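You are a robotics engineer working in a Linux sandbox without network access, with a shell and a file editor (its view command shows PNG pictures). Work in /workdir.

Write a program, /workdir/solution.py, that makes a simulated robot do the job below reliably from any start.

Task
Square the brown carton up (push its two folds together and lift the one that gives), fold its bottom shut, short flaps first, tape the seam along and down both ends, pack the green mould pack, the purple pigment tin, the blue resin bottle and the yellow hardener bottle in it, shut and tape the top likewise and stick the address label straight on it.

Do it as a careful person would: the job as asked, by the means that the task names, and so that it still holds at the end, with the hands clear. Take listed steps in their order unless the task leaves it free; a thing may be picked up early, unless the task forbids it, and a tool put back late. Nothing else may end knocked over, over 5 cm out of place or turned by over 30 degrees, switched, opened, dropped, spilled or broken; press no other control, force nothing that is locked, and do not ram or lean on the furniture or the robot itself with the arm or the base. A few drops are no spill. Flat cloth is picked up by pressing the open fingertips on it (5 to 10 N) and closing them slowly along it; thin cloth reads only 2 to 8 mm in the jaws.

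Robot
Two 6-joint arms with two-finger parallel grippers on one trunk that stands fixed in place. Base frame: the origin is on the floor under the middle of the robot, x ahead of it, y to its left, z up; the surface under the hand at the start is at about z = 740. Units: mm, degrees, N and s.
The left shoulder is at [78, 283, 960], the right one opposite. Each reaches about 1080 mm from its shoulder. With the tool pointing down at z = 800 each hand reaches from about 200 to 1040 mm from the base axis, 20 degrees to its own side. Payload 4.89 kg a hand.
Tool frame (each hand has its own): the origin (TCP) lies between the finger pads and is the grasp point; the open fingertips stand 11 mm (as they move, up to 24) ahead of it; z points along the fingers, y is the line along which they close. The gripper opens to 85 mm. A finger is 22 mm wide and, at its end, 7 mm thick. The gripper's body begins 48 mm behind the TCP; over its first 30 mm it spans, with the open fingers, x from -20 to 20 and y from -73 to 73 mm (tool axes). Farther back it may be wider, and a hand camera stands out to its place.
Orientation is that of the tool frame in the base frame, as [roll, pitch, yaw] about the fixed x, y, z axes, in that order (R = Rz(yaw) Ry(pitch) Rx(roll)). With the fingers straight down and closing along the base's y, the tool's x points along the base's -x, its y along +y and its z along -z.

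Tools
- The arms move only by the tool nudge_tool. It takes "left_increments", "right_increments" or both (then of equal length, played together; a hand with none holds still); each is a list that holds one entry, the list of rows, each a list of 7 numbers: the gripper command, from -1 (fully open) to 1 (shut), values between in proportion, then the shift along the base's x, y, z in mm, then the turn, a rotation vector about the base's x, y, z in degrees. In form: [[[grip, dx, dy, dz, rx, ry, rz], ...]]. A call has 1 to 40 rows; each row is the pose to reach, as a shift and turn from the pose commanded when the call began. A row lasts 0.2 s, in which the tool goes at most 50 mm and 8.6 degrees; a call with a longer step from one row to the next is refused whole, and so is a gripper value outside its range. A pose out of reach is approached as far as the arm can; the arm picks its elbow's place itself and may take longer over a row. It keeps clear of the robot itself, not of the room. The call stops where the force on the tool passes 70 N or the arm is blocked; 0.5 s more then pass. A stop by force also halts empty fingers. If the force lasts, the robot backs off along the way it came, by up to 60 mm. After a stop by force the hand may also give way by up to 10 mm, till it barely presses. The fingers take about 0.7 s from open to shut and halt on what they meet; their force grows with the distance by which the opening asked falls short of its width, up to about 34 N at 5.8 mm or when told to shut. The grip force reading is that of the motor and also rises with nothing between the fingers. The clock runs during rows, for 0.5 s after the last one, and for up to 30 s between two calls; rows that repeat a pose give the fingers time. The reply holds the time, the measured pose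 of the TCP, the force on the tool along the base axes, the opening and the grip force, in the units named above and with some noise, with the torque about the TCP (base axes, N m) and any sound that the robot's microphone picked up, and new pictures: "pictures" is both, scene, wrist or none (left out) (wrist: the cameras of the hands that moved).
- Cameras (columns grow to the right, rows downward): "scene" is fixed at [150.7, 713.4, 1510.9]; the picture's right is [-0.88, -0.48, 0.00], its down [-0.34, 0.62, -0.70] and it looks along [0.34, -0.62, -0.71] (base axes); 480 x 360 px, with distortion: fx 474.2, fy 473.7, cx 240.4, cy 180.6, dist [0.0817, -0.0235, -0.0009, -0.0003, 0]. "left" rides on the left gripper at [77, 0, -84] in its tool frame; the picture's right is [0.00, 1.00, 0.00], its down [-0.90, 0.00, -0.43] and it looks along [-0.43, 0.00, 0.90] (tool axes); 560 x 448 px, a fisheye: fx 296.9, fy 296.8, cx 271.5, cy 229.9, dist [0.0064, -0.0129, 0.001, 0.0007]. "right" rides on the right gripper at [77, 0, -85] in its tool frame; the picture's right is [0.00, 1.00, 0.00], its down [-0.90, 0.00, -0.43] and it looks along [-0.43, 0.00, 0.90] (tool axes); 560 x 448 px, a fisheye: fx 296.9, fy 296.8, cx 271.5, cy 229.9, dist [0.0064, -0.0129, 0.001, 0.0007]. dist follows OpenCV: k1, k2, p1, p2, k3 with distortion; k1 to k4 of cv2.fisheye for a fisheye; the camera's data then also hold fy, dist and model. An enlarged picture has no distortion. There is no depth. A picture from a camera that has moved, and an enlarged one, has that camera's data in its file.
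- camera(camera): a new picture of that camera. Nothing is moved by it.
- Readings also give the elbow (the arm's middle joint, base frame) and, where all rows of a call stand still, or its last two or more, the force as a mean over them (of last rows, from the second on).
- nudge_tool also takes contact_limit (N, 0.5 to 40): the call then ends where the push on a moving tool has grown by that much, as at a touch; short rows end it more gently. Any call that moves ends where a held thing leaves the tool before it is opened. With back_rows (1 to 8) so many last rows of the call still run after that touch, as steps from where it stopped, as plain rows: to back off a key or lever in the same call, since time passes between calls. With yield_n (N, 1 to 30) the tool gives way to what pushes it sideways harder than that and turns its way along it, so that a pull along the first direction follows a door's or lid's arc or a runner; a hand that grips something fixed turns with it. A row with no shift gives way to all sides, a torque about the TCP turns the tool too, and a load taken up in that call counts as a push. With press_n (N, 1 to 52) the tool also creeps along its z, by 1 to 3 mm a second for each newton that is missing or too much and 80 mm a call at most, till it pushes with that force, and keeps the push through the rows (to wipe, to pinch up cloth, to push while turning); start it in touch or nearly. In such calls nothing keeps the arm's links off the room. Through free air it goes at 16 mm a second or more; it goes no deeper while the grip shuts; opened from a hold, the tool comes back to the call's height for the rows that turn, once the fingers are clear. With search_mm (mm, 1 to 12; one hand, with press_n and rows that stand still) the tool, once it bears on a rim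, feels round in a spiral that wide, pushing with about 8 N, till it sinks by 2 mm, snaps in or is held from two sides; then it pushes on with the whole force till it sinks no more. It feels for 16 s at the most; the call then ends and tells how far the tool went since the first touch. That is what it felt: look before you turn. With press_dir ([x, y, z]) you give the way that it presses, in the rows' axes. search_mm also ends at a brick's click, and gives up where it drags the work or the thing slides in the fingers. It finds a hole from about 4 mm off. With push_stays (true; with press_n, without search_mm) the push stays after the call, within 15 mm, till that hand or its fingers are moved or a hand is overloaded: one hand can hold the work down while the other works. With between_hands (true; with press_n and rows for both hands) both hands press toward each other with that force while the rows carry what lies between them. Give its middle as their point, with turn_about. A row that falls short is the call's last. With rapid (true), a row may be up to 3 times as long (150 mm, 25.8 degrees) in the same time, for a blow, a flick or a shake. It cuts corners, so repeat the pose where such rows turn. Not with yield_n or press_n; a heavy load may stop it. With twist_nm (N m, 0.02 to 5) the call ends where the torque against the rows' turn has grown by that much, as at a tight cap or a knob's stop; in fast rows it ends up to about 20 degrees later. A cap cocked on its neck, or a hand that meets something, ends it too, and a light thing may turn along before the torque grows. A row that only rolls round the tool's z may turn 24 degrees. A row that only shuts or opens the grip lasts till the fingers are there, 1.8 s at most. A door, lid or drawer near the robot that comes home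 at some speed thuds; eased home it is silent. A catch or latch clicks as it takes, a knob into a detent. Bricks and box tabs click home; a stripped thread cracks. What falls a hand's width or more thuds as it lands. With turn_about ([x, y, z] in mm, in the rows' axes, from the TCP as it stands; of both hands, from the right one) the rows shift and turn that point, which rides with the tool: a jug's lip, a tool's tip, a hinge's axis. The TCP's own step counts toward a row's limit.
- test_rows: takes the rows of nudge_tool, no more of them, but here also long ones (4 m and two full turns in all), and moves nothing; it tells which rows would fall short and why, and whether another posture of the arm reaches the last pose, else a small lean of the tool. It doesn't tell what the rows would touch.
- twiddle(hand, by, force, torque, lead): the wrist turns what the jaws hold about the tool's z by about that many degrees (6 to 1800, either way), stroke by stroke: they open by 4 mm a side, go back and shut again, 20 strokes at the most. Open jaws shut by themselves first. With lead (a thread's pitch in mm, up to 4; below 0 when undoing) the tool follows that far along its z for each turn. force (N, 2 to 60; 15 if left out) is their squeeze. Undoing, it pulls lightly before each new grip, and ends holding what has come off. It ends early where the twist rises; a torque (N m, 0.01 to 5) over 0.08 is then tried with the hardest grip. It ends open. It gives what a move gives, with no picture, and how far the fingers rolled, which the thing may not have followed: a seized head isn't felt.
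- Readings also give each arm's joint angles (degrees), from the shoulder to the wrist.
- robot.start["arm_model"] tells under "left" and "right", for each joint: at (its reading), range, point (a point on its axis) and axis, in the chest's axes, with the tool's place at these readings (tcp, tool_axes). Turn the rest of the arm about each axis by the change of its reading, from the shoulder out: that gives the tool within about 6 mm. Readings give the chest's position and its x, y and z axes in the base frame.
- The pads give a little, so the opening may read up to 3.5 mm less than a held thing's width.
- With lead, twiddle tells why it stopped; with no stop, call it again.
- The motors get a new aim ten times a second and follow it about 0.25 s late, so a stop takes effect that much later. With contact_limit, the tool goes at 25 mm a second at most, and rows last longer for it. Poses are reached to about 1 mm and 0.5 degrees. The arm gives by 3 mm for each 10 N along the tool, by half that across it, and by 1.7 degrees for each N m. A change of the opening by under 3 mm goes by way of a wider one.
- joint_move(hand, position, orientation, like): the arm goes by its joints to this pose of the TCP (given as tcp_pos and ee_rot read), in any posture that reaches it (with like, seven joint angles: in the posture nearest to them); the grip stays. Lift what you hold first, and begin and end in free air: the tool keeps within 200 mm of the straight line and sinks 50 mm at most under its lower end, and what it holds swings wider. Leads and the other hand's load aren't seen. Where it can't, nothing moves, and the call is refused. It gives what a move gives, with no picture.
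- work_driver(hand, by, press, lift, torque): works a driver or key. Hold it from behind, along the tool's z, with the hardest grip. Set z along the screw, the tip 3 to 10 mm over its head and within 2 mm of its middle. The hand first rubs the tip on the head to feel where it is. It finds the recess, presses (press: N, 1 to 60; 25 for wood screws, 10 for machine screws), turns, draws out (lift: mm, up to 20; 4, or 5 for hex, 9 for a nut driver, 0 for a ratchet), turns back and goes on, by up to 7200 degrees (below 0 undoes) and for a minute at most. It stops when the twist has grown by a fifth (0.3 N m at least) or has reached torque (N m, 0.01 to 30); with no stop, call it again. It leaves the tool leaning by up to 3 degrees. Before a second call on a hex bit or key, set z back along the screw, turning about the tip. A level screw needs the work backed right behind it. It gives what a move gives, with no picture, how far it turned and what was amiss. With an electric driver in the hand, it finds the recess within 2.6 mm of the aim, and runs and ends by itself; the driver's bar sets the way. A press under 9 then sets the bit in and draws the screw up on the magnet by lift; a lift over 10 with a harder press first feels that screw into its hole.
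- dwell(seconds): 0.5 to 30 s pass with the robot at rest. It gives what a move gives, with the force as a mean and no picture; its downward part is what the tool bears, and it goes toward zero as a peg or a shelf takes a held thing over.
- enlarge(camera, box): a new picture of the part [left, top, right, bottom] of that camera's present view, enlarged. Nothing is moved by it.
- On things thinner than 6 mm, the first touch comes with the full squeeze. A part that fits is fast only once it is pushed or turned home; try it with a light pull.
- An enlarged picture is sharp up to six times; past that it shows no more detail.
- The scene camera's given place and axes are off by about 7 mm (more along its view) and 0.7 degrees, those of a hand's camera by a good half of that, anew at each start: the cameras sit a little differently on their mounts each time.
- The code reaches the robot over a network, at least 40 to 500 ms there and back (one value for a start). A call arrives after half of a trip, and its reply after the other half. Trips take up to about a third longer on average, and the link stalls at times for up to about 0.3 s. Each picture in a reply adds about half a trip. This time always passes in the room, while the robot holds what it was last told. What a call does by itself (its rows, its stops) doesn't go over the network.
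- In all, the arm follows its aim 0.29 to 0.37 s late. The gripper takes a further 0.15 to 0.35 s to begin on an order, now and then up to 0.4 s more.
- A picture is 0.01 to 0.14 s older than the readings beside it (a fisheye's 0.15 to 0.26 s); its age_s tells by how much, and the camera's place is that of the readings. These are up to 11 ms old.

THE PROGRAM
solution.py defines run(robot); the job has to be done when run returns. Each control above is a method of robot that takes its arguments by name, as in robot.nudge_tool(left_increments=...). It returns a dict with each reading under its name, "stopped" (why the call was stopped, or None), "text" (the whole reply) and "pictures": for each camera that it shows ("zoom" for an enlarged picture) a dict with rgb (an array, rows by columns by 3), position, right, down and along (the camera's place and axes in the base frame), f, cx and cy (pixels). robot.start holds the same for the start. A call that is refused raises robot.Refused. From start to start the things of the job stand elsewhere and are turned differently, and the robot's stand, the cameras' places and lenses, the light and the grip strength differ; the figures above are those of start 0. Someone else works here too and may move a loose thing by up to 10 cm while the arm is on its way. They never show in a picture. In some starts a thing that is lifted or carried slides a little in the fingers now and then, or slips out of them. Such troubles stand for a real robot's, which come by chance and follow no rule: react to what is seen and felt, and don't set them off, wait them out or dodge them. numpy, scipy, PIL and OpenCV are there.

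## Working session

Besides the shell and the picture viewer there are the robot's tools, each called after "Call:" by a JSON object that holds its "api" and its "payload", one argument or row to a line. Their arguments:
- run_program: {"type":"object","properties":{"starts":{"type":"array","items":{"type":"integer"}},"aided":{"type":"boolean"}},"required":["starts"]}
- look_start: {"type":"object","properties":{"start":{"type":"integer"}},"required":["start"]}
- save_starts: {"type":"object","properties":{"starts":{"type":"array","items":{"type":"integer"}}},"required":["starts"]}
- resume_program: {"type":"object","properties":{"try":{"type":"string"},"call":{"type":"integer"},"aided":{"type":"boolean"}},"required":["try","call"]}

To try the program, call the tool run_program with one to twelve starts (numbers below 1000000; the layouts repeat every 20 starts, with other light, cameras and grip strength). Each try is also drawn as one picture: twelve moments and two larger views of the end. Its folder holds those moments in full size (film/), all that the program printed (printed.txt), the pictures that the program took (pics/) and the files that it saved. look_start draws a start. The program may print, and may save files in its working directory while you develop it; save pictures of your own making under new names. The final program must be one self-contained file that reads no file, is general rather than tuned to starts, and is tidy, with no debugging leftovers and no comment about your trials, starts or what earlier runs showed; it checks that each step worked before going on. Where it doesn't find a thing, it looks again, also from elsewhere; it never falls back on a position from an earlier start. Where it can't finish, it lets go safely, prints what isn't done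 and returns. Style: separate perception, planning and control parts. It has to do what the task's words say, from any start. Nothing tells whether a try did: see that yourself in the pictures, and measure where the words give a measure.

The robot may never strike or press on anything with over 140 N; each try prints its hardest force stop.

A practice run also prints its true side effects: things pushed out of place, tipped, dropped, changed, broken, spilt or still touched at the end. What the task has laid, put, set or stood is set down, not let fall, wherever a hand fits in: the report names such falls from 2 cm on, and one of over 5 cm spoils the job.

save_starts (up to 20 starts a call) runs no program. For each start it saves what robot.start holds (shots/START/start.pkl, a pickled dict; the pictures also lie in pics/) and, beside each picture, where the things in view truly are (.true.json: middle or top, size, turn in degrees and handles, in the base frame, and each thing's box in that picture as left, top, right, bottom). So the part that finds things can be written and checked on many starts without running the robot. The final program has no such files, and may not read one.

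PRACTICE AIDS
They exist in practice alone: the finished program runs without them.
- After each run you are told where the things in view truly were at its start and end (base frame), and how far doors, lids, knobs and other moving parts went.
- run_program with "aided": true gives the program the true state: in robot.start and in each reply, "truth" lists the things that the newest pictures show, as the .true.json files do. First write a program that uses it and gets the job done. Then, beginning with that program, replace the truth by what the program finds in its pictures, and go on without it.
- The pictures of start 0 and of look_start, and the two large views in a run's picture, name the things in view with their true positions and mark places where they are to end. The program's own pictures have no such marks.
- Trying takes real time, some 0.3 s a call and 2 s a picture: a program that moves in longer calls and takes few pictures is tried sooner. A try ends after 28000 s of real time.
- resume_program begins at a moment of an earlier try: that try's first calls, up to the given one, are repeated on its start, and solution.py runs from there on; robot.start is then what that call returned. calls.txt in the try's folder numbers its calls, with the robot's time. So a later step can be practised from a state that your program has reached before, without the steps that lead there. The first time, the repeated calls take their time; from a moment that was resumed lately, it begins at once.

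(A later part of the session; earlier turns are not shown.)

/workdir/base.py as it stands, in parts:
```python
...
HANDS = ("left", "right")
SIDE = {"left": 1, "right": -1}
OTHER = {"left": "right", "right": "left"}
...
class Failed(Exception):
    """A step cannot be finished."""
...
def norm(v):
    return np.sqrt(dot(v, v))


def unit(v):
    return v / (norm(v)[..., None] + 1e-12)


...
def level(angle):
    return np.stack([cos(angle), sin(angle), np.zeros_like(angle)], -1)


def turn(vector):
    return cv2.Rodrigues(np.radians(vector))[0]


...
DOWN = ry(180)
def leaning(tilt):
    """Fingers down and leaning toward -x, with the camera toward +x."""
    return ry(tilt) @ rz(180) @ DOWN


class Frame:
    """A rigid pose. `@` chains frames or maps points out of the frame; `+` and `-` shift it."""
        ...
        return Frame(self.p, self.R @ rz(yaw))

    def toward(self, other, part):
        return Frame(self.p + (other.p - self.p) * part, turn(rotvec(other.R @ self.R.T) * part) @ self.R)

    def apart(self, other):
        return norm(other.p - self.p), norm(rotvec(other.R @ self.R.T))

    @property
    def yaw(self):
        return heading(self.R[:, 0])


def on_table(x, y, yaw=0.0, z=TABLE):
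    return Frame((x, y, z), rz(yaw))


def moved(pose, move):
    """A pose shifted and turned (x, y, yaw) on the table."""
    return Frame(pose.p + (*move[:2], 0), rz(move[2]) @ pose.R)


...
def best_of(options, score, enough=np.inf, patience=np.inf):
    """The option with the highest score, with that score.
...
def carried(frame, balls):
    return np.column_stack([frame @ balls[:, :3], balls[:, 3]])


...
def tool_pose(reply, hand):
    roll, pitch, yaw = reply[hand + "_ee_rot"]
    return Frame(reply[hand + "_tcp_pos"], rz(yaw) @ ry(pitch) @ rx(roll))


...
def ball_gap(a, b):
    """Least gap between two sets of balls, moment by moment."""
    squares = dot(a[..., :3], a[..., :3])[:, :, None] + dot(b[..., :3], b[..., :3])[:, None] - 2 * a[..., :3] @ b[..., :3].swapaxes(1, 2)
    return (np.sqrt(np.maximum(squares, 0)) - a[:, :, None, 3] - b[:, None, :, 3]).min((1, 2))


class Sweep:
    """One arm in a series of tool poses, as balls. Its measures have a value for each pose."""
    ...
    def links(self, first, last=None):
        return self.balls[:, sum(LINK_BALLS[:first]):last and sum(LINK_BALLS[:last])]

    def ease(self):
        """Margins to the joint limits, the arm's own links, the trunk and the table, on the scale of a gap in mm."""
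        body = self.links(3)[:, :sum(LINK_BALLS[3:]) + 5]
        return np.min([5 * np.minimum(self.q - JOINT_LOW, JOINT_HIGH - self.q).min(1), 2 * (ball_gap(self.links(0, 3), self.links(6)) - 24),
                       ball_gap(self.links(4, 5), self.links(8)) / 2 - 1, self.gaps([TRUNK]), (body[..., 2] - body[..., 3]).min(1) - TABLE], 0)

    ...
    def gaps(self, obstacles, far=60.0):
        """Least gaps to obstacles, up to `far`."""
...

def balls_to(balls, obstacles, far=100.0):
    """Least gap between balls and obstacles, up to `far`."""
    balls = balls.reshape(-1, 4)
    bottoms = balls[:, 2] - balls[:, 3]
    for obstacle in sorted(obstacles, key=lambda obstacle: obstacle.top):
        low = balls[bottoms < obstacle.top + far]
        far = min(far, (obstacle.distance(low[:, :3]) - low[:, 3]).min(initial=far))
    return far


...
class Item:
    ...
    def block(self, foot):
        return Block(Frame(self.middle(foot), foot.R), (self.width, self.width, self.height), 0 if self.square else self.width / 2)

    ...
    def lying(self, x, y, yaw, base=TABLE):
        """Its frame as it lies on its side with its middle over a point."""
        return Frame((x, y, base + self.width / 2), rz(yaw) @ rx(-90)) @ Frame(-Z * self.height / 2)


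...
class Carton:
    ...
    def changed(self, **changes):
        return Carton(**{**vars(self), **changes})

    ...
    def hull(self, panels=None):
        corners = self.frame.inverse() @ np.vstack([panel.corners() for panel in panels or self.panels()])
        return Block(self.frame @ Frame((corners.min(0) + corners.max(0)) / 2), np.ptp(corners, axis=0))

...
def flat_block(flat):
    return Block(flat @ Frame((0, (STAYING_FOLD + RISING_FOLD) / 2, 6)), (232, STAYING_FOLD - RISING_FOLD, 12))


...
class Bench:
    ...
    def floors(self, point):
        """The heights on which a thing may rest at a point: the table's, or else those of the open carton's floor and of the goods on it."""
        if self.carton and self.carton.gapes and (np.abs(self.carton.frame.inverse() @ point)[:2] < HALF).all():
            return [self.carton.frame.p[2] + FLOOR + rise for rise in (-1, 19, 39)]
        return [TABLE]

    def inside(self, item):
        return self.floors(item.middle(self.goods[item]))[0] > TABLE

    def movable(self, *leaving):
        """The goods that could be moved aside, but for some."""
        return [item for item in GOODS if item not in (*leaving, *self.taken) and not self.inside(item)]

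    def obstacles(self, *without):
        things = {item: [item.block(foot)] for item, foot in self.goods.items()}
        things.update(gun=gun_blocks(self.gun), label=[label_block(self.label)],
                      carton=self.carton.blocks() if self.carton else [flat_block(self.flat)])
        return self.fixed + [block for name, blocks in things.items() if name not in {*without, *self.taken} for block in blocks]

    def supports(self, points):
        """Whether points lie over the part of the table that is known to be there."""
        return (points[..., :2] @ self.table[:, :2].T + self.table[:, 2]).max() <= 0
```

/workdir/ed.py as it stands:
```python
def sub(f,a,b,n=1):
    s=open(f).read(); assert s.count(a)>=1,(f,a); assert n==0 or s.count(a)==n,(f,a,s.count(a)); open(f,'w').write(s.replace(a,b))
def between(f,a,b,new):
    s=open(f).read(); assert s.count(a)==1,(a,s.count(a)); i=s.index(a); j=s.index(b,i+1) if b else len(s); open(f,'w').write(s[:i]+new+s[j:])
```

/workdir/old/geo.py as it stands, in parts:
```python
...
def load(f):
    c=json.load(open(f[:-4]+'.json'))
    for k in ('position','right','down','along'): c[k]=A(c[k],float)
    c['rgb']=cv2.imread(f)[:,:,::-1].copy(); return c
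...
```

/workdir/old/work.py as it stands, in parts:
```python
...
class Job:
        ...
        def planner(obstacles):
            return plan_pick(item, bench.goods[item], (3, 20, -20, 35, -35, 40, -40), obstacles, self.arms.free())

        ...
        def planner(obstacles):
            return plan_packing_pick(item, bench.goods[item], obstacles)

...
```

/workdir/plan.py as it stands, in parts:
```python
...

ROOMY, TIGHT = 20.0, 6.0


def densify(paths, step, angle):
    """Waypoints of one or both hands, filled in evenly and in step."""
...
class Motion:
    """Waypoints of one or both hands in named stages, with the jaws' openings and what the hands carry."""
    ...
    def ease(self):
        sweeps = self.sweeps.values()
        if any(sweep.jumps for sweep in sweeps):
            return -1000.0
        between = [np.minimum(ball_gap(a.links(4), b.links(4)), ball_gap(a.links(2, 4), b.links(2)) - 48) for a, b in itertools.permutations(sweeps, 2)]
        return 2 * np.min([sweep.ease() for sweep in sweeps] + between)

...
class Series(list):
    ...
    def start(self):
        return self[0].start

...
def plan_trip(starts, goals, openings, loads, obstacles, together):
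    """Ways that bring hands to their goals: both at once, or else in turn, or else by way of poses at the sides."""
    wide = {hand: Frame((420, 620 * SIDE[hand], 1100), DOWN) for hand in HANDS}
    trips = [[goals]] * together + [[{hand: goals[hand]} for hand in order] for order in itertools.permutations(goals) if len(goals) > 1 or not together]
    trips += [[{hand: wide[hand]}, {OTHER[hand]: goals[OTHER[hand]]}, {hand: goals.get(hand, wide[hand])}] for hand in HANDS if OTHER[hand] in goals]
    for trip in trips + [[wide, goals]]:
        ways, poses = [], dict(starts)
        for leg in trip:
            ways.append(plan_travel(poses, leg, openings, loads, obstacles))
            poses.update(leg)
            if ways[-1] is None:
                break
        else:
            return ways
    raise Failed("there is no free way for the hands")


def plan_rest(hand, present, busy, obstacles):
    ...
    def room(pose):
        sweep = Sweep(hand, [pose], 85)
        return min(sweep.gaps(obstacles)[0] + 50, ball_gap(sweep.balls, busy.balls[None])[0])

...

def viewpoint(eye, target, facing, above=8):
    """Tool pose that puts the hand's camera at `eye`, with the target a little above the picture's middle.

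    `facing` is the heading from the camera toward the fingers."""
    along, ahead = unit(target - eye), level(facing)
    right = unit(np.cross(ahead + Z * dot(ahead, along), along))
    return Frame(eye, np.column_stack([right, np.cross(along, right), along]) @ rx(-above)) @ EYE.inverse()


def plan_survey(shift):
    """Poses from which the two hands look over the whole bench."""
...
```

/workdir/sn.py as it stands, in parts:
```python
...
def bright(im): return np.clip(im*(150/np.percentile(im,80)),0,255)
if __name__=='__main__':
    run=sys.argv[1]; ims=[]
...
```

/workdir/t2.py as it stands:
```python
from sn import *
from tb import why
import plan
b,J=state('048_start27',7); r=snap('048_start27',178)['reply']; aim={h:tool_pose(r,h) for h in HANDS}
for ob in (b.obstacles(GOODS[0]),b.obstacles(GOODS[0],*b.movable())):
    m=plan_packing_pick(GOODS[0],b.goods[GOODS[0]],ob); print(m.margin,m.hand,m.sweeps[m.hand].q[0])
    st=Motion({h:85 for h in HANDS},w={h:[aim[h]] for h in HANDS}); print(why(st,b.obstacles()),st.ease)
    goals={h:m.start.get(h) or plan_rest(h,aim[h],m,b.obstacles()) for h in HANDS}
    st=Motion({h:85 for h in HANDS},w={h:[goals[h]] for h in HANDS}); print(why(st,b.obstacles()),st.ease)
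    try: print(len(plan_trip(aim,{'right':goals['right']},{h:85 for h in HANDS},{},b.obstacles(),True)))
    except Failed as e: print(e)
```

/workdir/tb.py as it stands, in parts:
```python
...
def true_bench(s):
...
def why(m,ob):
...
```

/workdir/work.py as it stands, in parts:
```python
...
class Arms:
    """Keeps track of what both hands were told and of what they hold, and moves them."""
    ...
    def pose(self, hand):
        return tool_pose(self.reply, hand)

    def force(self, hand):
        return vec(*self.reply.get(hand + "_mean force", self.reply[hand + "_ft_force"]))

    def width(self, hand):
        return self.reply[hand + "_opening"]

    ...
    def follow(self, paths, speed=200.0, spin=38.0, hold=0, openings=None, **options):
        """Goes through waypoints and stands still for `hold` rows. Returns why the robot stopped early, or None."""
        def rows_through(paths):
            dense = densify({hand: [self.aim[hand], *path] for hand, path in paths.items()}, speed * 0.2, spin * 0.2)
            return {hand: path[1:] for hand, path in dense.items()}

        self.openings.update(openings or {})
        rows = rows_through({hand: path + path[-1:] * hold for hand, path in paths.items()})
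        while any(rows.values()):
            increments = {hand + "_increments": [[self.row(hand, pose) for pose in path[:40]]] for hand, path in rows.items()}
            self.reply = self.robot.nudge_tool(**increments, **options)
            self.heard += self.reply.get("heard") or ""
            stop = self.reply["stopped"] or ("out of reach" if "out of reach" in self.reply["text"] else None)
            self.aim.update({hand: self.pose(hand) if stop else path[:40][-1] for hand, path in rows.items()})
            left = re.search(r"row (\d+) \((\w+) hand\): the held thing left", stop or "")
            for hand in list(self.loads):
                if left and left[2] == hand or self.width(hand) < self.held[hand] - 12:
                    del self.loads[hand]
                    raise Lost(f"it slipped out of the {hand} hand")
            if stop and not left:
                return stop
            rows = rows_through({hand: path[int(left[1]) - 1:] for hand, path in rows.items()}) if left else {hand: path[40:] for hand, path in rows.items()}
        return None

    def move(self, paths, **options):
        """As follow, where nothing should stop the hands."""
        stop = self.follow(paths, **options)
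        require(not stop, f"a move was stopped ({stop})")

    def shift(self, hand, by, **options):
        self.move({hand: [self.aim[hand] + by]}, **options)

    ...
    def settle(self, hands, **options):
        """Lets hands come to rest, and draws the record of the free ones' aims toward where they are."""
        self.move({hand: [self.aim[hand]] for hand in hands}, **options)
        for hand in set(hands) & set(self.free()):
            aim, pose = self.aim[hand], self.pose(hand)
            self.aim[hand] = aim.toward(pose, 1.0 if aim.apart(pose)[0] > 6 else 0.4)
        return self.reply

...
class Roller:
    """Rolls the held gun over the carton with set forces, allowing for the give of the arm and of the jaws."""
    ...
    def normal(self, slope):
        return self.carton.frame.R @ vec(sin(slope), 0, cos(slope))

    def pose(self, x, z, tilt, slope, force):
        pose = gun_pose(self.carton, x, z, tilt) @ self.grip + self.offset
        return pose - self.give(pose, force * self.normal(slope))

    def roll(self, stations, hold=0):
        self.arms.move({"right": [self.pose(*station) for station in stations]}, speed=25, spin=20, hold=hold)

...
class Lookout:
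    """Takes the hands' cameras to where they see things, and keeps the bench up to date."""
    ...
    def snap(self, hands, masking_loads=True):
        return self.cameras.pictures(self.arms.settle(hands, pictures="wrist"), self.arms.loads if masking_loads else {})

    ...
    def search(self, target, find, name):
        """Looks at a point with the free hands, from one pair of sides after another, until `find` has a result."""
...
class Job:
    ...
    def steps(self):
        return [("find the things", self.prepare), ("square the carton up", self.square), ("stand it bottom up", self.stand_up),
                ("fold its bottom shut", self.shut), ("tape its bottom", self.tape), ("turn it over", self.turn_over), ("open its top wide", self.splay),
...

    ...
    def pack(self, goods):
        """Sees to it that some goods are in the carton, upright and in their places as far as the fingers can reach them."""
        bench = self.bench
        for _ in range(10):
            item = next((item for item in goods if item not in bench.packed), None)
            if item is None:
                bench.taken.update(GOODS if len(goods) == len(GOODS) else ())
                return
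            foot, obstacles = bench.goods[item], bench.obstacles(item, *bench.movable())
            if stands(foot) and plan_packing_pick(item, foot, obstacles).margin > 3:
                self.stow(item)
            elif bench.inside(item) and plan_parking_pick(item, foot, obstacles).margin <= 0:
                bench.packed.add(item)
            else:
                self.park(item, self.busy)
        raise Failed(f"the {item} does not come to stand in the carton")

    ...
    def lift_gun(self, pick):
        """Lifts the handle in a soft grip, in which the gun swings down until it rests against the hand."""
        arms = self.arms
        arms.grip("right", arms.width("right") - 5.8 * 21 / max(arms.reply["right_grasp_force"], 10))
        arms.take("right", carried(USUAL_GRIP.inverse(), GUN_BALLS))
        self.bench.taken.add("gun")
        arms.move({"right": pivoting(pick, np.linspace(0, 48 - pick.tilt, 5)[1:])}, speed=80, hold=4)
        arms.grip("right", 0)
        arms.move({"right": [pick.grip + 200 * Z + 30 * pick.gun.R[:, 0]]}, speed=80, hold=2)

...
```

```bash
cd /workdir && cat > e1.py <<'E'
from ed import *
sub('base.py','''def balls_to(balls, obstacles, far=100.0):''','''def arm_gap(a, b):
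    """Least gap between two arms, less the distance that the robot keeps from an upper arm."""
    return min(ball_gap(a.links(4), b.links(4)).min(), ball_gap(a.links(2, 4), b.links(2)).min() - 48, ball_gap(a.links(4), b.links(2, 4)).min() - 48)


def balls_to(balls, obstacles, far=100.0):''')
sub('plan.py','''ROOMY, TIGHT = 20.0, 6.0
''','''ROOMY, TIGHT = 20.0, 6.0
RESTS = {hand: [Frame((x, y * SIDE[hand], 1100), DOWN) for x, y in ((480, 330), (450, 480), (420, 620), (330, 760), (150, 860))] for hand in HANDS}
RESTING = {hand: [Sweep(hand, [pose], 85) for pose in RESTS[hand][::-1]] for hand in HANDS}
''')
between('plan.py','''        sweeps = self.sweeps.values()''','''    @property
    def balls(self):
        return np.vstack([sweep.links(2)''','''        """The room that the robot leaves itself. An idle arm is taken to be as far out of the way as it can."""
        sweeps, hand = self.sweeps.values(), next(iter(self.sweeps))
        if any(sweep.jumps for sweep in sweeps):
            return -1000.0
        others = [self.sweeps[OTHER[hand]]] if len(sweeps) == 2 else RESTING[OTHER[hand]]
        return 2 * min(*(sweep.ease().min() for sweep in sweeps), best_of(others, lambda other: arm_gap(self.sweeps[hand], other), 23)[1])

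''')
between('plan.py','''    wide = {hand: Frame((420, 620''','''    trips = [[goals]]''','''    wide = {hand: RESTS[hand][2] for hand in HANDS}
''')
between('plan.py','''        return min(sweep.gaps(obstacles)[0] + 50''','''def viewpoint(''','''        return min(sweep.gaps(obstacles)[0] + 50, ball_gap(sweep.links(2), busy.balls[None])[0], 2 * arm_gap(sweep, busy.sweeps[OTHER[hand]]))

    return best_of([present, *RESTS[hand]], room, 90)[0]


''')
E
cat ed.py; python3 e1.py; sed -n 36,52p plan.py; sed -n '/^def plan_rest/,/^def viewpoint/p' plan.py; python3 t2.py; grep -h -B3 "\*\* moved" runs/04[4-8]_*/log.txt | grep -A3 "in_place\|approach" | grep "moved" | cut -c1-150 | head -30
```

```text
def sub(f,a,b,n=1):
    s=open(f).read(); assert s.count(a)>=1,(f,a); assert n==0 or s.count(a)==n,(f,a,s.count(a)); open(f,'w').write(s.replace(a,b))
def between(f,a,b,new):
    s=open(f).read(); assert s.count(a)==1,(a,s.count(a)); i=s.index(a); j=s.index(b,i+1) if b else len(s); open(f,'w').write(s[:i]+new+s[j:])
        return {hand: Sweep(hand, path, self.openings[hand], self.loads.get(hand)) for hand, path in dense.items()}

    def ease(self):
        """The room that the robot leaves itself. An idle arm is taken to be as far out of the way as it can."""
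        sweeps, hand = self.sweeps.values(), next(iter(self.sweeps))
        if any(sweep.jumps for sweep in sweeps):
            return -1000.0
        others = [self.sweeps[OTHER[hand]]] if len(sweeps) == 2 else RESTING[OTHER[hand]]
        return 2 * min(*(sweep.ease().min() for sweep in sweeps), best_of(others, lambda other: arm_gap(self.sweeps[hand], other), 23)[1])

    @property
    def balls(self):
        return np.vstack([sweep.links(2).reshape(-1, 4) for sweep in self.sweeps.values()] + [self.freight])

    def room(self, obstacles):
        return balls_to(self.balls, obstacles, min(self.ease, 45)) if self.ease > 0 else self.ease
def plan_rest(hand, present, busy, obstacles):
    """A pose in which a hand is out of the way of the other's motions; its present one if that will do."""
    def room(pose):
        sweep = Sweep(hand, [pose], 85)
        return min(sweep.gaps(obstacles)[0] + 50, ball_gap(sweep.links(2), busy.balls[None])[0], 2 * arm_gap(sweep, busy.sweeps[OTHER[hand]]))

    return best_of([present, *RESTS[hand]], room, 90)[0]


def viewpoint(eye, target, facing, above=8):
18.827064347289458 right [ 25.25 -21.18 141.48 110.91 104.24 -56.08]
l lim283(j5@0/1) self490 fore143 trunk60 table321 | r lim160(j2@0/1) self341 fore116 trunk60 table320 | mutual209 | ob 134 [  4. 126.  65.] ball [ 574.   81. 1029.    6.] 120.0
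l lim283(j5@0/1) self490 fore143 trunk60 table321 | r lim83(j2@0/1) self204 fore61 trunk60 table205 | mutual331 | ob 113 clutter ball [ 295. -260.  908.    6.] 69.0820875109192
1
18.827064347289458 right [ 25.25 -21.18 141.48 110.91 104.24 -56.08]
l lim283(j5@0/1) self490 fore143 trunk60 table321 | r lim160(j2@0/1) self341 fore116 trunk60 table320 | mutual209 | ob 134 [  4. 126.  65.] ball [ 574.   81. 1029.    6.] 120.0
l lim283(j5@0/1) self490 fore143 trunk60 table321 | r lim83(j2@0/1) self204 fore61 trunk60 table205 | mutual331 | ob 113 clutter ball [ 295. -260.  908.    6.] 69.0820875109192
1
   ** moved red tape gun [530.0, 335.0, 922.0] -> [518.0, 329.0, 769.0] yaw 34.0 34.0 tilt 0
   ** moved red tape gun [510.0, 261.0, 929.0] -> [492.0, 257.0, 769.0] yaw 3.0 5.0 tilt 0
   ** moved red tape gun [500.0, 257.0, 932.0] -> [485.0, 255.0, 769.0] yaw 4.0 5.0 tilt 0
   ** moved green mould pack [417.0, -212.0, 761.0] -> [357.0, -212.0, 761.0] yaw 111.0 111.0 tilt 0
   ** moved blue resin bottle [498.0, -220.0, 780.0] -> [538.0, -239.0, 780.0] yaw 26.0 26.0 tilt 0
   ** moved green mould pack [357.0, -212.0, 761.0] -> [396.0, -232.0, 761.0] yaw 111.0 111.0 tilt 0
   ** moved red tape gun [555.0, 354.0, 950.0] -> [769.0, 35.0, 1053.0] yaw 35.0 -177.0 tilt 90
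   ** moved fir tree [872.0, -339.0, 773.0] -> [921.0, -385.0, 773.0] yaw -45.0 -45.0 tilt 0
   ** moved fir tree [921.0, -385.0, 773.0] -> [872.0, -339.0, 773.0] yaw -45.0 -45.0 tilt 0
   ** moved fir tree [872.0, -339.0, 773.0] -> [921.0, -385.0, 773.0] yaw -45.0 -45.0 tilt 0
   ** moved red tape gun [533.0, 338.0, 924.0] -> [526.0, 335.0, 769.0] yaw 34.0 34.0 tilt 0
   ** moved yellow hardener bottle [655.0, 114.0, 775.0] -> [616.0, 256.0, 775.0] yaw 112.0 111.0 tilt 0
   ** moved green mould pack [449.0, -122.0, 761.0] -> [390.0, 237.0, 761.0] yaw 175.0 175.0 tilt 0
   ** moved red tape gun [573.0, 373.0, 955.0] -> [662.0, 58.0, 1052.0] yaw 1.0 -180.0 tilt 90
   ** moved red tape gun [543.0, 377.0, 930.0] -> [540.0, 374.0, 769.0] yaw 0.0 1.0 tilt 0
   ** moved blue resin bottle [656.0, -36.0, 780.0] -> [712.0, -34.0, 780.0] yaw -128.0 -37.0 tilt 0
   ** moved red tape gun [539.0, 265.0, 953.0] -> [713.0, 14.0, 1054.0] yaw 3.0 -179.0 tilt 90
   ** moved red tape gun [511.0, 264.0, 926.0] -> [504.0, 263.0, 769.0] yaw 2.0 2.0 tilt 0
   ** moved red tape gun [498.0, 330.0, 956.0] -> [691.0, 38.0, 1053.0] yaw -2.0 166.0 tilt 90
   ** moved red tape gun [570.0, 264.0, 953.0] -> [656.0, -49.0, 1051.0] yaw -1.0 164.0 tilt 90
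   ** moved red tape gun [541.0, 261.0, 925.0] -> [537.0, 264.0, 769.0] yaw -1.0 -1.0 tilt 0
   ** moved fir tree [327.0, -456.0, 773.0] -> [329.0, -523.0, 773.0] yaw -90.0 -90.0 tilt 0
   ** moved fir tree [329.0, -523.0, 773.0] -> [327.0, -456.0, 773.0] yaw -90.0 -90.0 tilt 0
   ** moved fir tree [327.0, -456.0, 773.0] -> [329.0, -523.0, 773.0] yaw -90.0 -90.0 tilt 0
   ** moved red tape gun [574.0, 376.0, 954.0] -> [664.0, 62.0, 1053.0] yaw 1.0 180.0 tilt 90
   ** moved red tape gun [548.0, 379.0, 928.0] -> [543.0, 377.0, 769.0] yaw 0.0 0.0 tilt 0
   ** moved red tape gun [577.0, 376.0, 955.0] -> [714.0, 52.0, 990.0] yaw 1.0 178.0 tilt 90
   ** moved red tape gun [534.0, 264.0, 949.0] -> [706.0, 20.0, 1050.0] yaw 3.0 -179.0 tilt 90
   ** moved red tape gun [508.0, 269.0, 922.0] -> [502.0, 267.0, 769.0] yaw 3.0 3.0 tilt 0
   ** moved red tape gun [535.0, 266.0, 954.0] -> [717.0, 43.0, 989.0] yaw 3.0 -175.0 tilt 90
```

```bash
cd /workdir && cat > fake.py <<'E'
"""dry run of the control code on a kinematic stand-in.  fake.py N..  (N>=20: layout N%20 with random troubles)"""
import sys,time,pickle; sys.path.insert(0,'/workdir')
import work
from work import *
from tb import true_bench,why
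from scipy.spatial.transform import Rotation
W=dict()
class Robot:
    def dwell(s,seconds): s.t+=seconds; return s.last
    class Refused(Exception): pass
    def __init__(s,n):
        s.start=pickle.load(open(f'/workdir/shots/{n}/start.pkl','rb')); s.P={h:tool_pose(s.start,h) for h in HANDS}; s.w={h:85 for h in HANDS}; s.t=0; s.n=0; s.pics=0
    def nudge_tool(s,pictures=None,contact_limit=None,**k):
        s.n+=1; stop=None; job=W['job']; rng=W['rng']; cut=None
        held=[i for i in GOODS if job.bench and i in job.bench.taken and job.arms.loads and len(job.bench.packed)<4]
        if W['fuzz'] and held and not pictures and not contact_limit and W['slips']<3 and rng.random()<.04:
            h=next(iter(job.arms.loads))
            if h+'_increments' in k: cut=rng.integers(len(k[h+'_increments'][0]))+1; stop=f'row {cut} ({h} hand): the held thing left'; W['slips']+=1
        for key,rows in k.items():
            h=key.split('_')[0]; rows=np.array(rows[0])[:cut]; assert 1<=len(rows)<=40
            prev=np.zeros(7)
            for r in rows:
                assert norm(r[1:4]-prev[1:4])<=50 and Frame(R=turn(r[4:])).apart(Frame(R=turn(prev[4:])))[1]<=8.6; prev=r
            s.P[h]=Frame(s.P[h].p+r[1:4],turn(r[4:])@s.P[h].R); s.w[h]=max((1-r[0])*42.5,0); s.pics+=bool(pictures)
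        if cut: drop(held[0],s.P[next(iter(job.arms.loads))].p)
        s.t+=len(rows)*.2+.8
        o={'stopped':stop or ('touch' if contact_limit==3 and len(rows)==6 else None),'text':'','heard':'snap rip','pictures':{}}
        for h in HANDS: o.update({h+'_tcp_pos':s.P[h].p,h+'_ee_rot':Rotation.from_matrix(s.P[h].R).as_euler('xyz',degrees=True),h+'_opening':s.w[h],h+'_grasp_force':30,h+'_ft_force':[0,0,12 if s.w[h]>40 else 0]})
        s.last=o; return o
def drop(item,p):
    b,rng=W['job'].bench,W['rng']; lying=rng.random()<(.15,.3,.6,.6)[GOODS.index(item)] and not item.square
    for spread in range(5,200,2):
        x,y=p[:2]+rng.normal(0,spread,2); z=b.floors(vec(x,y,0))[0]
        f=item.lying(x,y,rng.uniform(0,360),z) if lying else on_table(x,y,rng.uniform(0,90),z)
        ob=b.obstacles(item)+[o.block(g) for o,g in b.goods.items() if o is not item and b.inside(o)]
        if balls_to(item.balls(f),ob)>0 and b.supports(f.p): break
    W['true'][item]=f; W['out'].append('SLIP(%s %s %.0f,%.0f%s)'%(item.colour,'lies' if lying else 'up',x,y,' in'*int(z>TABLE)))
def disturb(thing):
    b,rng=W['job'].bench,W['rng']
    for _ in range(50):
        f=moved(b.pose(thing),(*(rng.uniform(30,100)*level(np.float64(rng.uniform(0,360))))[:2],0))
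        balls=thing.balls(f) if thing in GOODS else carried(f,GUN_BALLS) if thing=='gun' else flat_block(f).balls(4) if not b.carton else b.carton.changed(frame=f).hull().balls(4)
        if balls_to(balls,b.obstacles(thing))>10 and b.supports(balls[:,:3]):
            W['true'][thing]=f; W['out'].append('MOVED(%s %s)'%(str(thing)[:3],(f.p-b.pose(thing).p)[:2].round())); return
def require(c,m):
    if not c and ('room' in m or 'come to stand' in m or 'aside' in m): raise Failed(m)
work.require=require
def bench_of(n):
    try:
        b=pickle.load(open(f'/workdir/v/bench{n}.pkl','rb')); b.goods={it:b.goods[it.name] for it in GOODS}; b.packed=set(); return b
    except FileNotFoundError: return true_bench(n)
g0=Job.grasp; ap=Job.approach
def go(N):
    n=N%20; r=Robot(n); b=bench_of(n); rng=np.random.default_rng(N); out=[]; fuzz=N>=20; W.update(rng=rng,fuzz=fuzz,true={},out=out,slips=0,moves=0)
    def survey(s): s.bench=b; s.arms.move({h:[p] for h,p in plan_survey(vec(0,0,0))[-1].items()}); return b
    def find(s,t,p): return None if t=='label' and s.arms.loads else W['true'].get(t) or s.bench.pose(t)
    def anywhere(s,t,p): return W['true'].pop(t,None) or s.bench.pose(t)
    Lookout.survey=survey; Lookout.refresh=lambda s,p:None; Lookout.find_anywhere=anywhere; Lookout.find=find; Lookout.snap=lambda s,h,**k:(s.arms.settle(h,pictures='wrist'),[None])[1]
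    work.find_skew=lambda p,c,r:(c.changed(frame=moved(c.frame,rng.normal(0,1,3)*(3,3,1.5)*fuzz)),1); work.find_flaps=lambda p,c,w:c; work.place_carton=lambda p,c,*a:(c,1); work.find_tape=lambda p,c:[1,1,1]
    grip=Frame(USUAL_GRIP.p+rng.normal(0,1,3),leaning(-rng.uniform(32,40))) if fuzz else USUAL_GRIP
    work.find_held_label=lambda *a:Frame(); work.find_grip=lambda *a:grip; work.find_stuck_label=lambda p,pl:pl
    Arms.width=lambda s,h:s.want if s.reply[h+'_opening']<(20 if s.want==22 and h=='right' else 1) else s.reply[h+'_opening']
    def grasp(s,t,p,w,*l): s.arms.want=w; return g0(s,t,p,w,*l)
    Job.grasp=grasp; Arms.want=85; Job.start_opening=lambda s,m:([s.arms.move(m[k]) for k in('down','squeeze','open')],6)[1]
    Roller.bear=lambda s,st,t:s.roll([st],3)
    Arms.touch=lambda s,h,by,l=3:s.shift(h,unit(by)*8)
    job=W['job']=Job(r); t=time.time()
    def approach(s,thing,planner,*a):
        if fuzz and W['moves']<2 and rng.random()<(.25 if thing in GOODS else .2 if thing=='gun' or not b.carton else 0) and thing!='label' and not (thing in GOODS and b.inside(thing)): W['moves']+=1; disturb(thing)
        try: m=ap(s,thing,planner,*a)
        except Failed:
            m=planner(s.bench.obstacles(thing,*b.movable())); print('   ',thing,s.bench.pose(thing).p,[why(x,s.bench.obstacles(thing,*b.movable())) for x in (m if isinstance(m,list) else [m]) if x.margin<8]); raise
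        out.append('%s%.0f'%(str(thing)[:2],m.margin))
        return m
    Job.approach=approach
    try:
        for name,step in job.steps(): step(); out.append('|')
    except Failed as e:
        import traceback; out.append('FAILED %s: %s %s'%(name,e,[f.name+':%d'%f.lineno for f in traceback.extract_tb(e.__traceback__)][1:]))
    print(N,*['%.0f,%.0f,%.0f'%(*p.p[:2],p.yaw) for p in (job.bottom_spot,job.top_spot) if p],'sim %.0f calls %d cpu %.0f'%(r.t,r.n,time.time()-t),' '.join(out),flush=True); return job
if __name__=='__main__':
    for n in sys.argv[1:]: go(int(n))
E
export OMP_NUM_THREADS=1; (python3 fake.py 0 2 4 6 8 10 12 14 16 18 > v/f0.txt 2>&1 &) ; timeout 570 python3 fake.py 1 3 5 7 9 11 13 15 17 19 > v/f1.txt 2>&1; cat v/f0.txt v/f1.txt
```

```text
0 415,55,0 465,55,0 sim 787 calls 376 cpu 26 pu15 bl25 ye28 | ca45 ca15 | ca21 ca45 | ca26 ca45 | gu36 ca38 | ca25 ca17 | ca32 | gr31 | pu19 | bl23 | ye21 | ca26 ca27 | gu45 ca16 | la40 ca13 |
2 465,55,0 515,55,0 sim 772 calls 368 cpu 20 ye26 gr30 | ca21 | ca34 ca38 ca45 | ca26 ca45 | gu39 ca38 | ca31 ca20 | ca45 | gr22 | pu29 | bl13 | ye22 | ca26 ca45 | gu45 ca38 | la39 ca20 |
4 465,-20,-15 465,5,-30 sim 785 calls 370 cpu 45 gr24 ye15 | ca10 | ca28 ca38 ca29 | ca26 ca45 | gu12 ca38 | ca31 ca26 | ca45 | gr14 | pu26 | bl8 | ye45 | ca26 ca15 | gu45 ca12 | la40 ca14 |
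6 490,30,0 490,30,0 sim 804 calls 379 cpu 30 bl45 gr9 | ca6 ca24 | ca18 ca25 ca18 | ca26 ca45 | gu21 ca38 | ca33 ca26 | ca45 | gr27 | pu21 | bl25 | ye45 | ca26 ca43 | gu45 ca14 | la16 ca19 |
8 415,55,0 490,55,0 sim 754 calls 356 cpu 20 bl27 ye35 | ca10 | ca35 ca45 | ca26 ca45 | gu45 ca38 | ca44 ca17 | ca26 | gr22 | pu6 | bl36 | ye33 | ca26 ca32 | gu45 ca38 | la31 ca16 |
10 515,30,0 515,30,0 sim 796 calls 376 cpu 24 pu20 bl40 gr19 | ca42 ca26 | ca23 ca25 | ca26 ca45 | gu45 ca38 | ca34 ca17 | ca43 | gr12 | pu21 | bl23 | ye30 | ca26 ca45 | gu45 ca35 | la26 ca23 |
12 515,30,0 515,30,0 sim 788 calls 366 cpu 20 gr27 ye21 | ca32 ca20 | ca31 ca33 | ca26 ca45 | gu45 ca22 | ca25 ca21 | ca45 | gr20 | pu29 | bl16 | ye21 | ca26 ca45 | gu45 ca38 | la41 ca23 |
14 415,105,0 490,80,0 sim 323 calls 152 cpu 24 gr22 pu20 ye45 | ca24 | ca19 ca45 | ca26 ca45 | gu23 ca38 FAILED tape its bottom: there is no free way for the hands ['tape:705', 'return_gun:632', 'go_to:352', 'go_to:134', 'travel:126', 'plan_trip:140']
16 565,30,0 565,30,0 sim 707 calls 326 cpu 5 | ca40 | ca38 ca45 | ca21 ca45 | gu22 ca38 | ca44 ca36 | ca45 | gr20 | pu21 | bl30 | ye23 | ca21 ca45 | gu45 ca38 | la27 ca24 |
18 515,105,0 515,130,0 sim 320 calls 146 cpu 14 gr23 bl23 | ca25 ca17 | ca24 ca45 | ca26 ca45 | gu17 ca38 FAILED tape its bottom: there is no free way for the hands ['tape:705', 'return_gun:632', 'go_to:352', 'go_to:134', 'travel:126', 'plan_trip:140']
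1 465,30,-15 515,55,0 sim 760 calls 362 cpu 31 gr29 bl25 | ca25 ca25 | ca22 ca45 | ca26 ca45 | gu9 ca38 | ca30 ca20 | ca45 | gr28 | pu21 | bl21 | ye17 | ca26 ca45 | gu45 ca32 | la25 ca20 |
3 515,5,0 515,30,0 sim 745 calls 348 cpu 9 pu21 | ca30 ca21 | ca21 ca24 | ca21 ca45 | gu18 ca19 | ca23 ca19 | ca45 | gr29 | pu22 | bl10 | ye30 | ca26 ca45 | gu45 ca23 | la24 ca23 |
5 515,55,0 515,55,0 sim 759 calls 354 cpu 19 ye22 bl11 | ca15 | ca23 ca45 | ca26 ca45 | gu30 ca38 | ca32 ca29 | ca45 | gr19 | pu7 | bl28 | ye15 | ca26 ca45 | gu45 ca23 | la28 ca20 |
7 465,30,-15 465,30,-30 sim 771 calls 348 cpu 40 gr21 | ca16 | ca16 ca26 | ca26 ca45 | gu33 ca36 | ca32 ca29 | ca40 | gr22 | pu45 | bl20 | ye30 | ca26 ca34 | gu45 ca11 | la33 ca14 |
9 490,80,0 490,80,0 sim 763 calls 358 cpu 46 bl44 ye26 | ca13 | ca22 ca45 | ca26 ca45 | gu23 ca38 | ca18 ca22 | ca45 | gr24 | pu45 | bl20 | ye21 | ca26 ca37 | gu45 ca11 | la10 ca32 |
11 565,30,0 565,30,0 sim 804 calls 372 cpu 31 gr28 pu45 bl26 | ca28 | ca29 ca45 | ca21 ca45 | gu13 ca38 | ca45 ca39 | ca45 | gr15 | pu45 | bl20 | ye27 | ca21 ca45 | gu29 ca38 | la24 ca24 |
13 565,155,15 515,180,15 sim 815 calls 390 cpu 42 gr35 pu20 bl23 ye45 | ca20 ca19 | ca18 ca45 | ca16 ca45 | gu17 ca38 | ca20 ca15 | ca45 | gr11 | pu24 | bl20 | ye45 | ca10 ca45 | gu44 ca38 | la10 ca45 |
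15 515,30,0 515,30,0 sim 772 calls 362 cpu 30 gr25 | ca6 ca16 | ca8 ca19 ca34 | ca26 ca45 | gu36 ca38 | ca18 ca23 | ca34 | gr19 | pu14 | bl28 | ye42 | ca26 ca24 | gu45 ca38 | la38 ca23 |
17 465,30,0 515,30,0 sim 763 calls 362 cpu 17 ye33 bl24 | ca17 ca19 | ca26 ca38 | ca26 ca45 | gu41 ca38 | ca33 ca16 | ca45 | gr21 | pu45 | bl22 | ye20 | ca26 ca45 | gu45 ca23 | la39 ca23 |
19 515,30,0 515,30,0 sim 775 calls 362 cpu 39 gr21 bl30 | ca20 ca21 | ca16 ca43 | ca26 ca45 | gu32 ca38 | ca30 ca17 | ca29 | gr14 | pu45 | bl21 | ye20 | ca26 ca40 | gu45 ca38 | la42 ca23 |
```

```bash
cd /workdir && cat > t2.py <<'E'
import fake,plan,work
from fake import *
pt=plan.plan_trip
def pt2(starts,goals,op,loads,ob,tog):
    try: return pt(starts,goals,op,loads,ob,tog)
    except Failed:
        for name,P in (('start',starts),('goal',{**starts,**goals})):
            m=Motion(op,loads,w={h:[P[h]] for h in HANDS}); print(name,{h:P[h].p for h in P},m.ease,why(m,ob),[s.q for s in m.sweeps.values()])
        for r in RESTING['left']: print(r.q,arm_gap(m.sweeps['right'],r),ball_gap(m.sweeps['right'].links(4),r.links(4)),ball_gap(m.sweeps['right'].links(4),r.links(2,4)))
        raise
work.plan_trip=pt2
go(int(sys.argv[1]))
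E
export OMP_NUM_THREADS=1; python3 t2.py 14 & python3 t2.py 18; wait
```

```text
start {'left': array([575. , 105. , 996.5]), 'right': array([ 251.1,  111.1, 1091.3])} 120.0 l lim307(j0@0/1) self493 fore119 trunk60 table295 | r lim110(j2@0/1) self283 fore113 trunk60 table277 | mutual85 | ob 42 [197. 137. 167.] ball [366. 121. 929.  13.] [array([[ 18.6,  16.2,  93.1, 109.3,  90. ,  18.6]]), array([[ 51. ,   1.6, 136. , 203.7,  77.6, -55.8]])]
goal {'left': array([ 420.,  620., 1100.]), 'right': array([551. , 354.5, 939. ])} -8.905134889194741 l lim181(j1@0/1) self452 fore89 trunk60 table398 | r lim-4(j2@0/1) self490 fore111 trunk60 table236 | mutual180 | ob 24 [ 14. 424. 330.] ball [726. 345. 844.  13.] [array([[-48. , -13.8, 108.3,  94.5,  90. , -48. ]]), array([[  50.7,   69.8,   11.1,   86.8,   95.4, -137.6]])]
[[-95.8  -8.3 103.9  95.6  90.  -95.8]] 135.55506247258796 [349.] [183.6]
[[-69.5 -10.5 105.7  95.2  90.  -69.5]] 129.504603802688 [307.6] [177.5]
[[-48.  -13.8 108.3  94.5  90.  -48. ]] 161.0826240947829 [176.3] [211.3]
[[-28.6 -16.4 110.1  93.7  90.  -28.6]] 41.37167013681544 [41.4] [258.]
[[ -6.1 -11.2 106.3  95.1  90.   -6.1]] -57.35580059290474 [-57.4] [300.8]
18 515,105,0 515,130,0 sim 320 calls 146 cpu 13 gr23 bl23 | ca25 ca17 | ca24 ca45 | ca26 ca45 | gu17 ca38 FAILED tape its bottom: there is no free way for the hands ['tape:705', 'return_gun:632', 'go_to:352', 'go_to:134', 'travel:126', 'pt2:5', 'plan_trip:140']
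start {'left': array([475. , 105. , 996.5]), 'right': array([ 151.1,  111.1, 1091.3])} 93.05262442059572 l lim258(j2@0/1) self459 fore119 trunk60 table295 | r lim66(j0@0/1) self262 fore85 trunk60 table276 | mutual85 | ob 42 [197. 137. 167.] ball [266. 121. 929.  13.] [array([[ 22.3,   5.3, 106.4, 111.6,  90. ,  22.3]]), array([[ 66.9,  -0.2, 137.9, 204.4,  92.2, -49.4]])]
goal {'left': array([ 420.,  620., 1100.]), 'right': array([453.4, 417.7, 939. ])} -120.0 l lim181(j1@0/1) self452 fore89 trunk60 table398 | r lim-60(j2@0/1) self490 fore100 trunk60 table234 | mutual93 | ob 100 [ 14. 424. 330.] ball [635. 378. 866.  13.] [array([[-48. , -13.8, 108.3,  94.5,  90. , -48. ]]), array([[  60. ,   75.8,    0. ,   83. ,  103.2, -118.9]])]
[[-95.8  -8.3 103.9  95.6  90.  -95.8]] 11.154791402431016 [254.5] [59.2]
[[-69.5 -10.5 105.7  95.2  90.  -69.5]] 8.671341469029045 [195.2] [56.7]
[[-48.  -13.8 108.3  94.5  90.  -48. ]] 49.80203012492663 [87.8] [97.8]
[[-28.6 -16.4 110.1  93.7  90.  -28.6]] -10.421229382592095 [-10.4] [149.8]
[[ -6.1 -11.2 106.3  95.1  90.   -6.1]] -38.619705533254226 [-38.6] [190.8]
14 415,105,0 490,80,0 sim 323 calls 152 cpu 16 gr22 pu20 ye45 | ca24 | ca19 ca45 | ca26 ca45 | gu23 ca38 FAILED tape its bottom: there is no free way for the hands ['tape:705', 'return_gun:632', 'go_to:352', 'go_to:134', 'travel:126', 'pt2:5', 'plan_trip:140']
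```

```bash
cd /workdir && ls runs | grep -E "^04[4-8]" | tr '\n' ' '; echo; for f in runs/04[4-8]_*/log.txt; do grep -E "^   find .*got-known \[" $f | python3 -c "
import sys,re
for l in sys.stdin:
    m=re.search(r'known-true \[\s*(\S+)\s+(\S+?)\s*\]',l)
    if m and (float(m[1])**2+float(m[2])**2)**.5>15: print('$f'[5:16],l.strip()[:130])
"; done; grep -h "moved red tape gun.*769.0\] -> .*769.0\]" runs/04*/log.txt | head
```

```text
044_start1 044_start16 044_start2 044_start3 045_start1 045_start16 045_start2 045_start3 046_start0 046_start1 046_start2 046_start3 047_start20 047_start21 047_start24 047_start26 047_start27 047_start31 047_start33 047_start35 048_start20 048_start21 048_start24 048_start26 048_start27 048_start35 
047_start35 find carton got-true [-4.1  0.9] -1.2 | known-true [-39.3   6.4] -1.6 | got-known [35.2 -5.4] 0.5 0.8s
```

```bash
cd /workdir && for f in runs/04[4-8]_*/log.txt; do grep -E "\*\* moved" $f | python3 -c "
import sys,re
for l in sys.stdin:
    m=re.findall(r'\[([^\]]*)\]',l); a,b=[eval(x) for x in m[:2]]
    if a[2]==b[2] and 'fir' not in l: print('$f'[5:16],l.strip()[9:130])
"; done | awk '{k=$1} 1' | head -70; grep -n -B12 -A3 "known-true \[-39.3" runs/047_start35/log.txt | cut -c1-170
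```

```text
044_start1/ green mould pack [417.0, -212.0, 761.0] -> [322.0, -185.0, 761.0] yaw 111.0 106.0 tilt 0
044_start2/ yellow hardener bottle [655.0, 114.0, 775.0] -> [733.0, 116.0, 775.0] yaw 112.0 112.0 tilt 0
044_start2/ green mould pack [449.0, -122.0, 761.0] -> [390.0, 238.0, 761.0] yaw 175.0 175.0 tilt 0
045_start1/ green mould pack [417.0, -212.0, 761.0] -> [357.0, -212.0, 761.0] yaw 111.0 111.0 tilt 0
045_start1/ blue resin bottle [498.0, -220.0, 780.0] -> [538.0, -239.0, 780.0] yaw 26.0 26.0 tilt 0
045_start1/ green mould pack [357.0, -212.0, 761.0] -> [396.0, -232.0, 761.0] yaw 111.0 111.0 tilt 0
045_start1/ green mould pack [396.0, -232.0, 761.0] -> [402.0, -233.0, 761.0] yaw 111.0 123.0 tilt 0
045_start16 green mould pack [514.0, 33.0, 768.0] -> [509.0, 33.0, 768.0] yaw 1.0 -2.0 tilt 0
045_start16 purple pigment tin [618.0, 34.0, 763.0] -> [618.0, 42.0, 763.0] yaw 27.0 27.0 tilt 0
045_start16 blue resin bottle [564.0, 59.0, 784.0] -> [566.0, 64.0, 784.0] yaw -134.0 -133.0 tilt 0
045_start16 yellow hardener bottle [565.0, 7.0, 778.0] -> [563.0, 12.0, 778.0] yaw -99.0 -98.0 tilt 0
045_start16 purple pigment tin [618.0, 42.0, 763.0] -> [619.0, 47.0, 763.0] yaw 27.0 27.0 tilt 0
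045_start2/ yellow hardener bottle [655.0, 114.0, 775.0] -> [616.0, 256.0, 775.0] yaw 112.0 111.0 tilt 0
045_start2/ green mould pack [449.0, -122.0, 761.0] -> [390.0, 237.0, 761.0] yaw 175.0 175.0 tilt 0
045_start2/ green mould pack [464.0, 52.0, 768.0] -> [457.0, 51.0, 768.0] yaw -87.0 -84.0 tilt 0
045_start2/ green mould pack [457.0, 51.0, 768.0] -> [451.0, 52.0, 768.0] yaw -84.0 -88.0 tilt 0
045_start2/ green mould pack [451.0, 52.0, 768.0] -> [447.0, 53.0, 768.0] yaw -88.0 -89.0 tilt 0
045_start2/ purple pigment tin [570.0, 53.0, 763.0] -> [565.0, 52.0, 763.0] yaw -169.0 -170.0 tilt 0
045_start2/ blue resin bottle [515.0, 79.0, 784.0] -> [510.0, 79.0, 784.0] yaw -164.0 -165.0 tilt 0
045_start2/ purple pigment tin [565.0, 52.0, 763.0] -> [566.0, 59.0, 763.0] yaw -171.0 -172.0 tilt 0
045_start2/ blue resin bottle [510.0, 79.0, 784.0] -> [513.0, 83.0, 784.0] yaw -165.0 -164.0 tilt 0
045_start3/ blue resin bottle [656.0, -36.0, 780.0] -> [712.0, -34.0, 780.0] yaw -128.0 -37.0 tilt 0
045_start3/ green mould pack [357.0, -225.0, 761.0] -> [368.0, -207.0, 761.0] yaw -91.0 -103.0 tilt 0
046_start0/ purple pigment tin [265.0, -101.0, 756.0] -> [525.0, -181.0, 756.0] yaw 173.0 173.0 tilt 0
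046_start0/ blue resin bottle [419.0, -162.0, 780.0] -> [360.0, -221.0, 780.0] yaw -58.0 32.0 tilt 0
046_start0/ yellow hardener bottle [590.0, -5.0, 775.0] -> [609.0, -224.0, 775.0] yaw -137.0 -136.0 tilt 0
046_start1/ green mould pack [417.0, -212.0, 761.0] -> [376.0, -230.0, 761.0] yaw 111.0 111.0 tilt 0
046_start1/ blue resin bottle [498.0, -220.0, 780.0] -> [557.0, -239.0, 780.0] yaw 26.0 26.0 tilt 0
046_start2/ yellow hardener bottle [655.0, 114.0, 775.0] -> [596.0, 256.0, 775.0] yaw 112.0 111.0 tilt 0
046_start2/ green mould pack [449.0, -122.0, 761.0] -> [370.0, 237.0, 761.0] yaw 175.0 175.0 tilt 0
046_start3/ blue resin bottle [656.0, -36.0, 780.0] -> [713.0, 124.0, 780.0] yaw -128.0 -37.0 tilt 0
046_start3/ purple pigment tin [458.0, 43.0, 763.0] -> [454.0, 44.0, 763.0] yaw -61.0 -62.0 tilt 0
046_start3/ yellow hardener bottle [529.0, 41.0, 778.0] -> [525.0, 40.0, 778.0] yaw -111.0 -112.0 tilt 0
047_start31 green mould pack [701.0, -196.0, 761.0] -> [880.0, -55.0, 761.0] yaw -93.0 177.0 tilt 0
047_start31 purple pigment tin [490.0, -50.0, 756.0] -> [671.0, -229.0, 756.0] yaw 116.0 116.0 tilt 0
047_start31 blue resin bottle [796.0, -151.0, 780.0] -> [795.0, -209.0, 780.0] yaw 6.0 6.0 tilt 0
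048_start20 purple pigment tin [265.0, -101.0, 756.0] -> [524.0, -181.0, 756.0] yaw 173.0 174.0 tilt 0
048_start20 blue resin bottle [419.0, -162.0, 780.0] -> [619.0, -220.0, 780.0] yaw -58.0 -148.0 tilt 0
048_start20 yellow hardener bottle [590.0, -5.0, 775.0] -> [369.0, -204.0, 775.0] yaw -137.0 -137.0 tilt 0
048_start21 green mould pack [417.0, -212.0, 761.0] -> [377.0, -233.0, 761.0] yaw 111.0 111.0 tilt 0
048_start21 blue resin bottle [497.0, -220.0, 780.0] -> [558.0, -241.0, 780.0] yaw 26.0 26.0 tilt 0
048_start24 green mould pack [390.0, -250.0, 761.0] -> [491.0, -292.0, 761.0] yaw -125.0 -125.0 tilt 0
048_start24 yellow hardener bottle [552.0, -232.0, 775.0] -> [270.0, -212.0, 775.0] yaw -113.0 157.0 tilt 0
048_start24 yellow hardener bottle [271.0, -158.0, 755.0] -> [306.0, -197.0, 755.0] yaw -178.0 91.0 tilt 90
048_start26 blue resin bottle [595.0, 67.0, 780.0] -> [592.0, 251.0, 780.0] yaw -66.0 23.0 tilt 0
048_start26 green mould pack [574.0, -193.0, 761.0] -> [292.0, 68.0, 761.0] yaw 1.0 -89.0 tilt 0
048_start27 green mould pack [411.0, -268.0, 761.0] -> [253.0, -268.0, 761.0] yaw -83.0 -83.0 tilt 0
048_start35 green mould pack [482.0, -159.0, 761.0] -> [467.0, -178.0, 761.0] yaw -86.0 -86.0 tilt 0
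048_start35 green mould pack [467.0, -178.0, 761.0] -> [446.0, -199.0, 761.0] yaw -86.0 -86.0 tilt 0
048_start35 green mould pack [511.0, -1.0, 765.0] -> [507.0, -2.0, 765.0] yaw -180.0 180.0 tilt 0
048_start35 purple pigment tin [456.0, 49.0, 763.0] -> [452.0, 48.0, 763.0] yaw 160.0 159.0 tilt 0
048_start35 yellow hardener bottle [519.0, 47.0, 779.0] -> [515.0, 46.0, 779.0] yaw 61.0 61.0 tilt 0
048_start35 green mould pack [507.0, -2.0, 764.0] -> [513.0, -2.0, 764.0] yaw -180.0 -180.0 tilt 0
048_start35 purple pigment tin [452.0, 48.0, 763.0] -> [458.0, 48.0, 763.0] yaw 160.0 160.0 tilt 0
228-   find_grip [-45.2 -18.5  -3.2] -20.0
229-157 t536 tape.return_gun:686 r[507 308 846]e[-2.8  0.6  9. ] F[-0.1 -1.  -3.3] o22.1   
230-158 t540 tape.return_gun:686 r[495 308 778]e[-0.5  1.7  8.7] F[-0.2 -0.2 -1.2] o22.1   
231-159 t543 tape.return_gun.release.grip:89 r[496 308 777]e[-0.1  1.2  7.8] F[-0.2 -0.1 -0.2] o60.9   
232-160 t545 tape.return_gun.shift:634 r[495 308 906]e[-1.   1.6  7.5] F[-0.8 -0.3 -0.6] o60.9   
233-161 t551 take_looks.go_to.travel.<genexpr>:127 l[ 656   89 1022]e[ 1.4  0.6 -0.9] F[-0.2 -1.1 -0.4] o85.3 r[ 386   62 1031]e[-1.1  1.   7.6] F[ 0.9 -0.4 -0.5] o85.1  
234-162 t553 taped.take_looks.snap.settle:197 l[ 656   89 1022]e[ 1.4  0.8 -1.2] F[0.1 0.3 0. ] o85.3 r[ 386   63 1031]e[-1.4  1.5  7.6] F[ 0.2 -0.1 -0.1] o85.1   
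235-   truth C[560. 135. 856.] y-178 t90 babofl=53 bawa=93 frbofl=53 lebofl=89 letofl=0 lewa=87 ribofl=101 ritofl=0 riwa=87
236-163 t557 take_looks.go_to.travel.<genexpr>:127 l[ 594  180 1093]e[-0.2  0.4 -1.3] F[-0.2 -0.3  0.5] o85.3 r[ 448  -29 1094]e[0.4 1.2 0.4] F[0.3 0.1 0.1] o85.1   
237-164 t559 search.take_looks.snap.settle:197 l[ 594  180 1093]e[-0.2  0.4 -1.3] F[-0.3  0.2  0. ] o85.3 r[ 448  -29 1095]e[0.6 0.9 0.7] F[ 0.2  0.2 -0.3] o85.1   
238-   truth C[560. 135. 856.] y-178 t90 babofl=53 bawa=93 frbofl=53 frtofl=-0 lebofl=89 lewa=87 ribofl=101 ritofl=0 riwa=87
239-   place_carton [556.   69.2 856. ] yaw 0.8 score 0.34 upper [90. 90. 90. 90.]
240:   find carton got-true [-4.1  0.9] -1.2 | known-true [-39.3   6.4] -1.6 | got-known [35.2 -5.4] 0.5 0.8s
241-   find_tape [np.float64(0.4666666666666667), None, None]
242-165 t564 take_looks.go_to.travel.<genexpr>:127 l[ 447  177 1094]e[-0.8 -2.  -0.2] F[0.4 0.1 0.1] o85.3 r[ 595  -32 1093]e[ 1.1 -1.5 -1.3] F[ 0.  -0.5  0.2] o85.1   
243-166 t566 search.take_looks.snap.settle:197 l[ 447  177 1094]e[-0.7 -2.1 -0.2] F[0.1 0.3 0.1] o85.3 r[ 595  -32 1093]e[ 1.2 -1.9 -1.3] F[-0.1 -0.1  0.1] o85.1   
```

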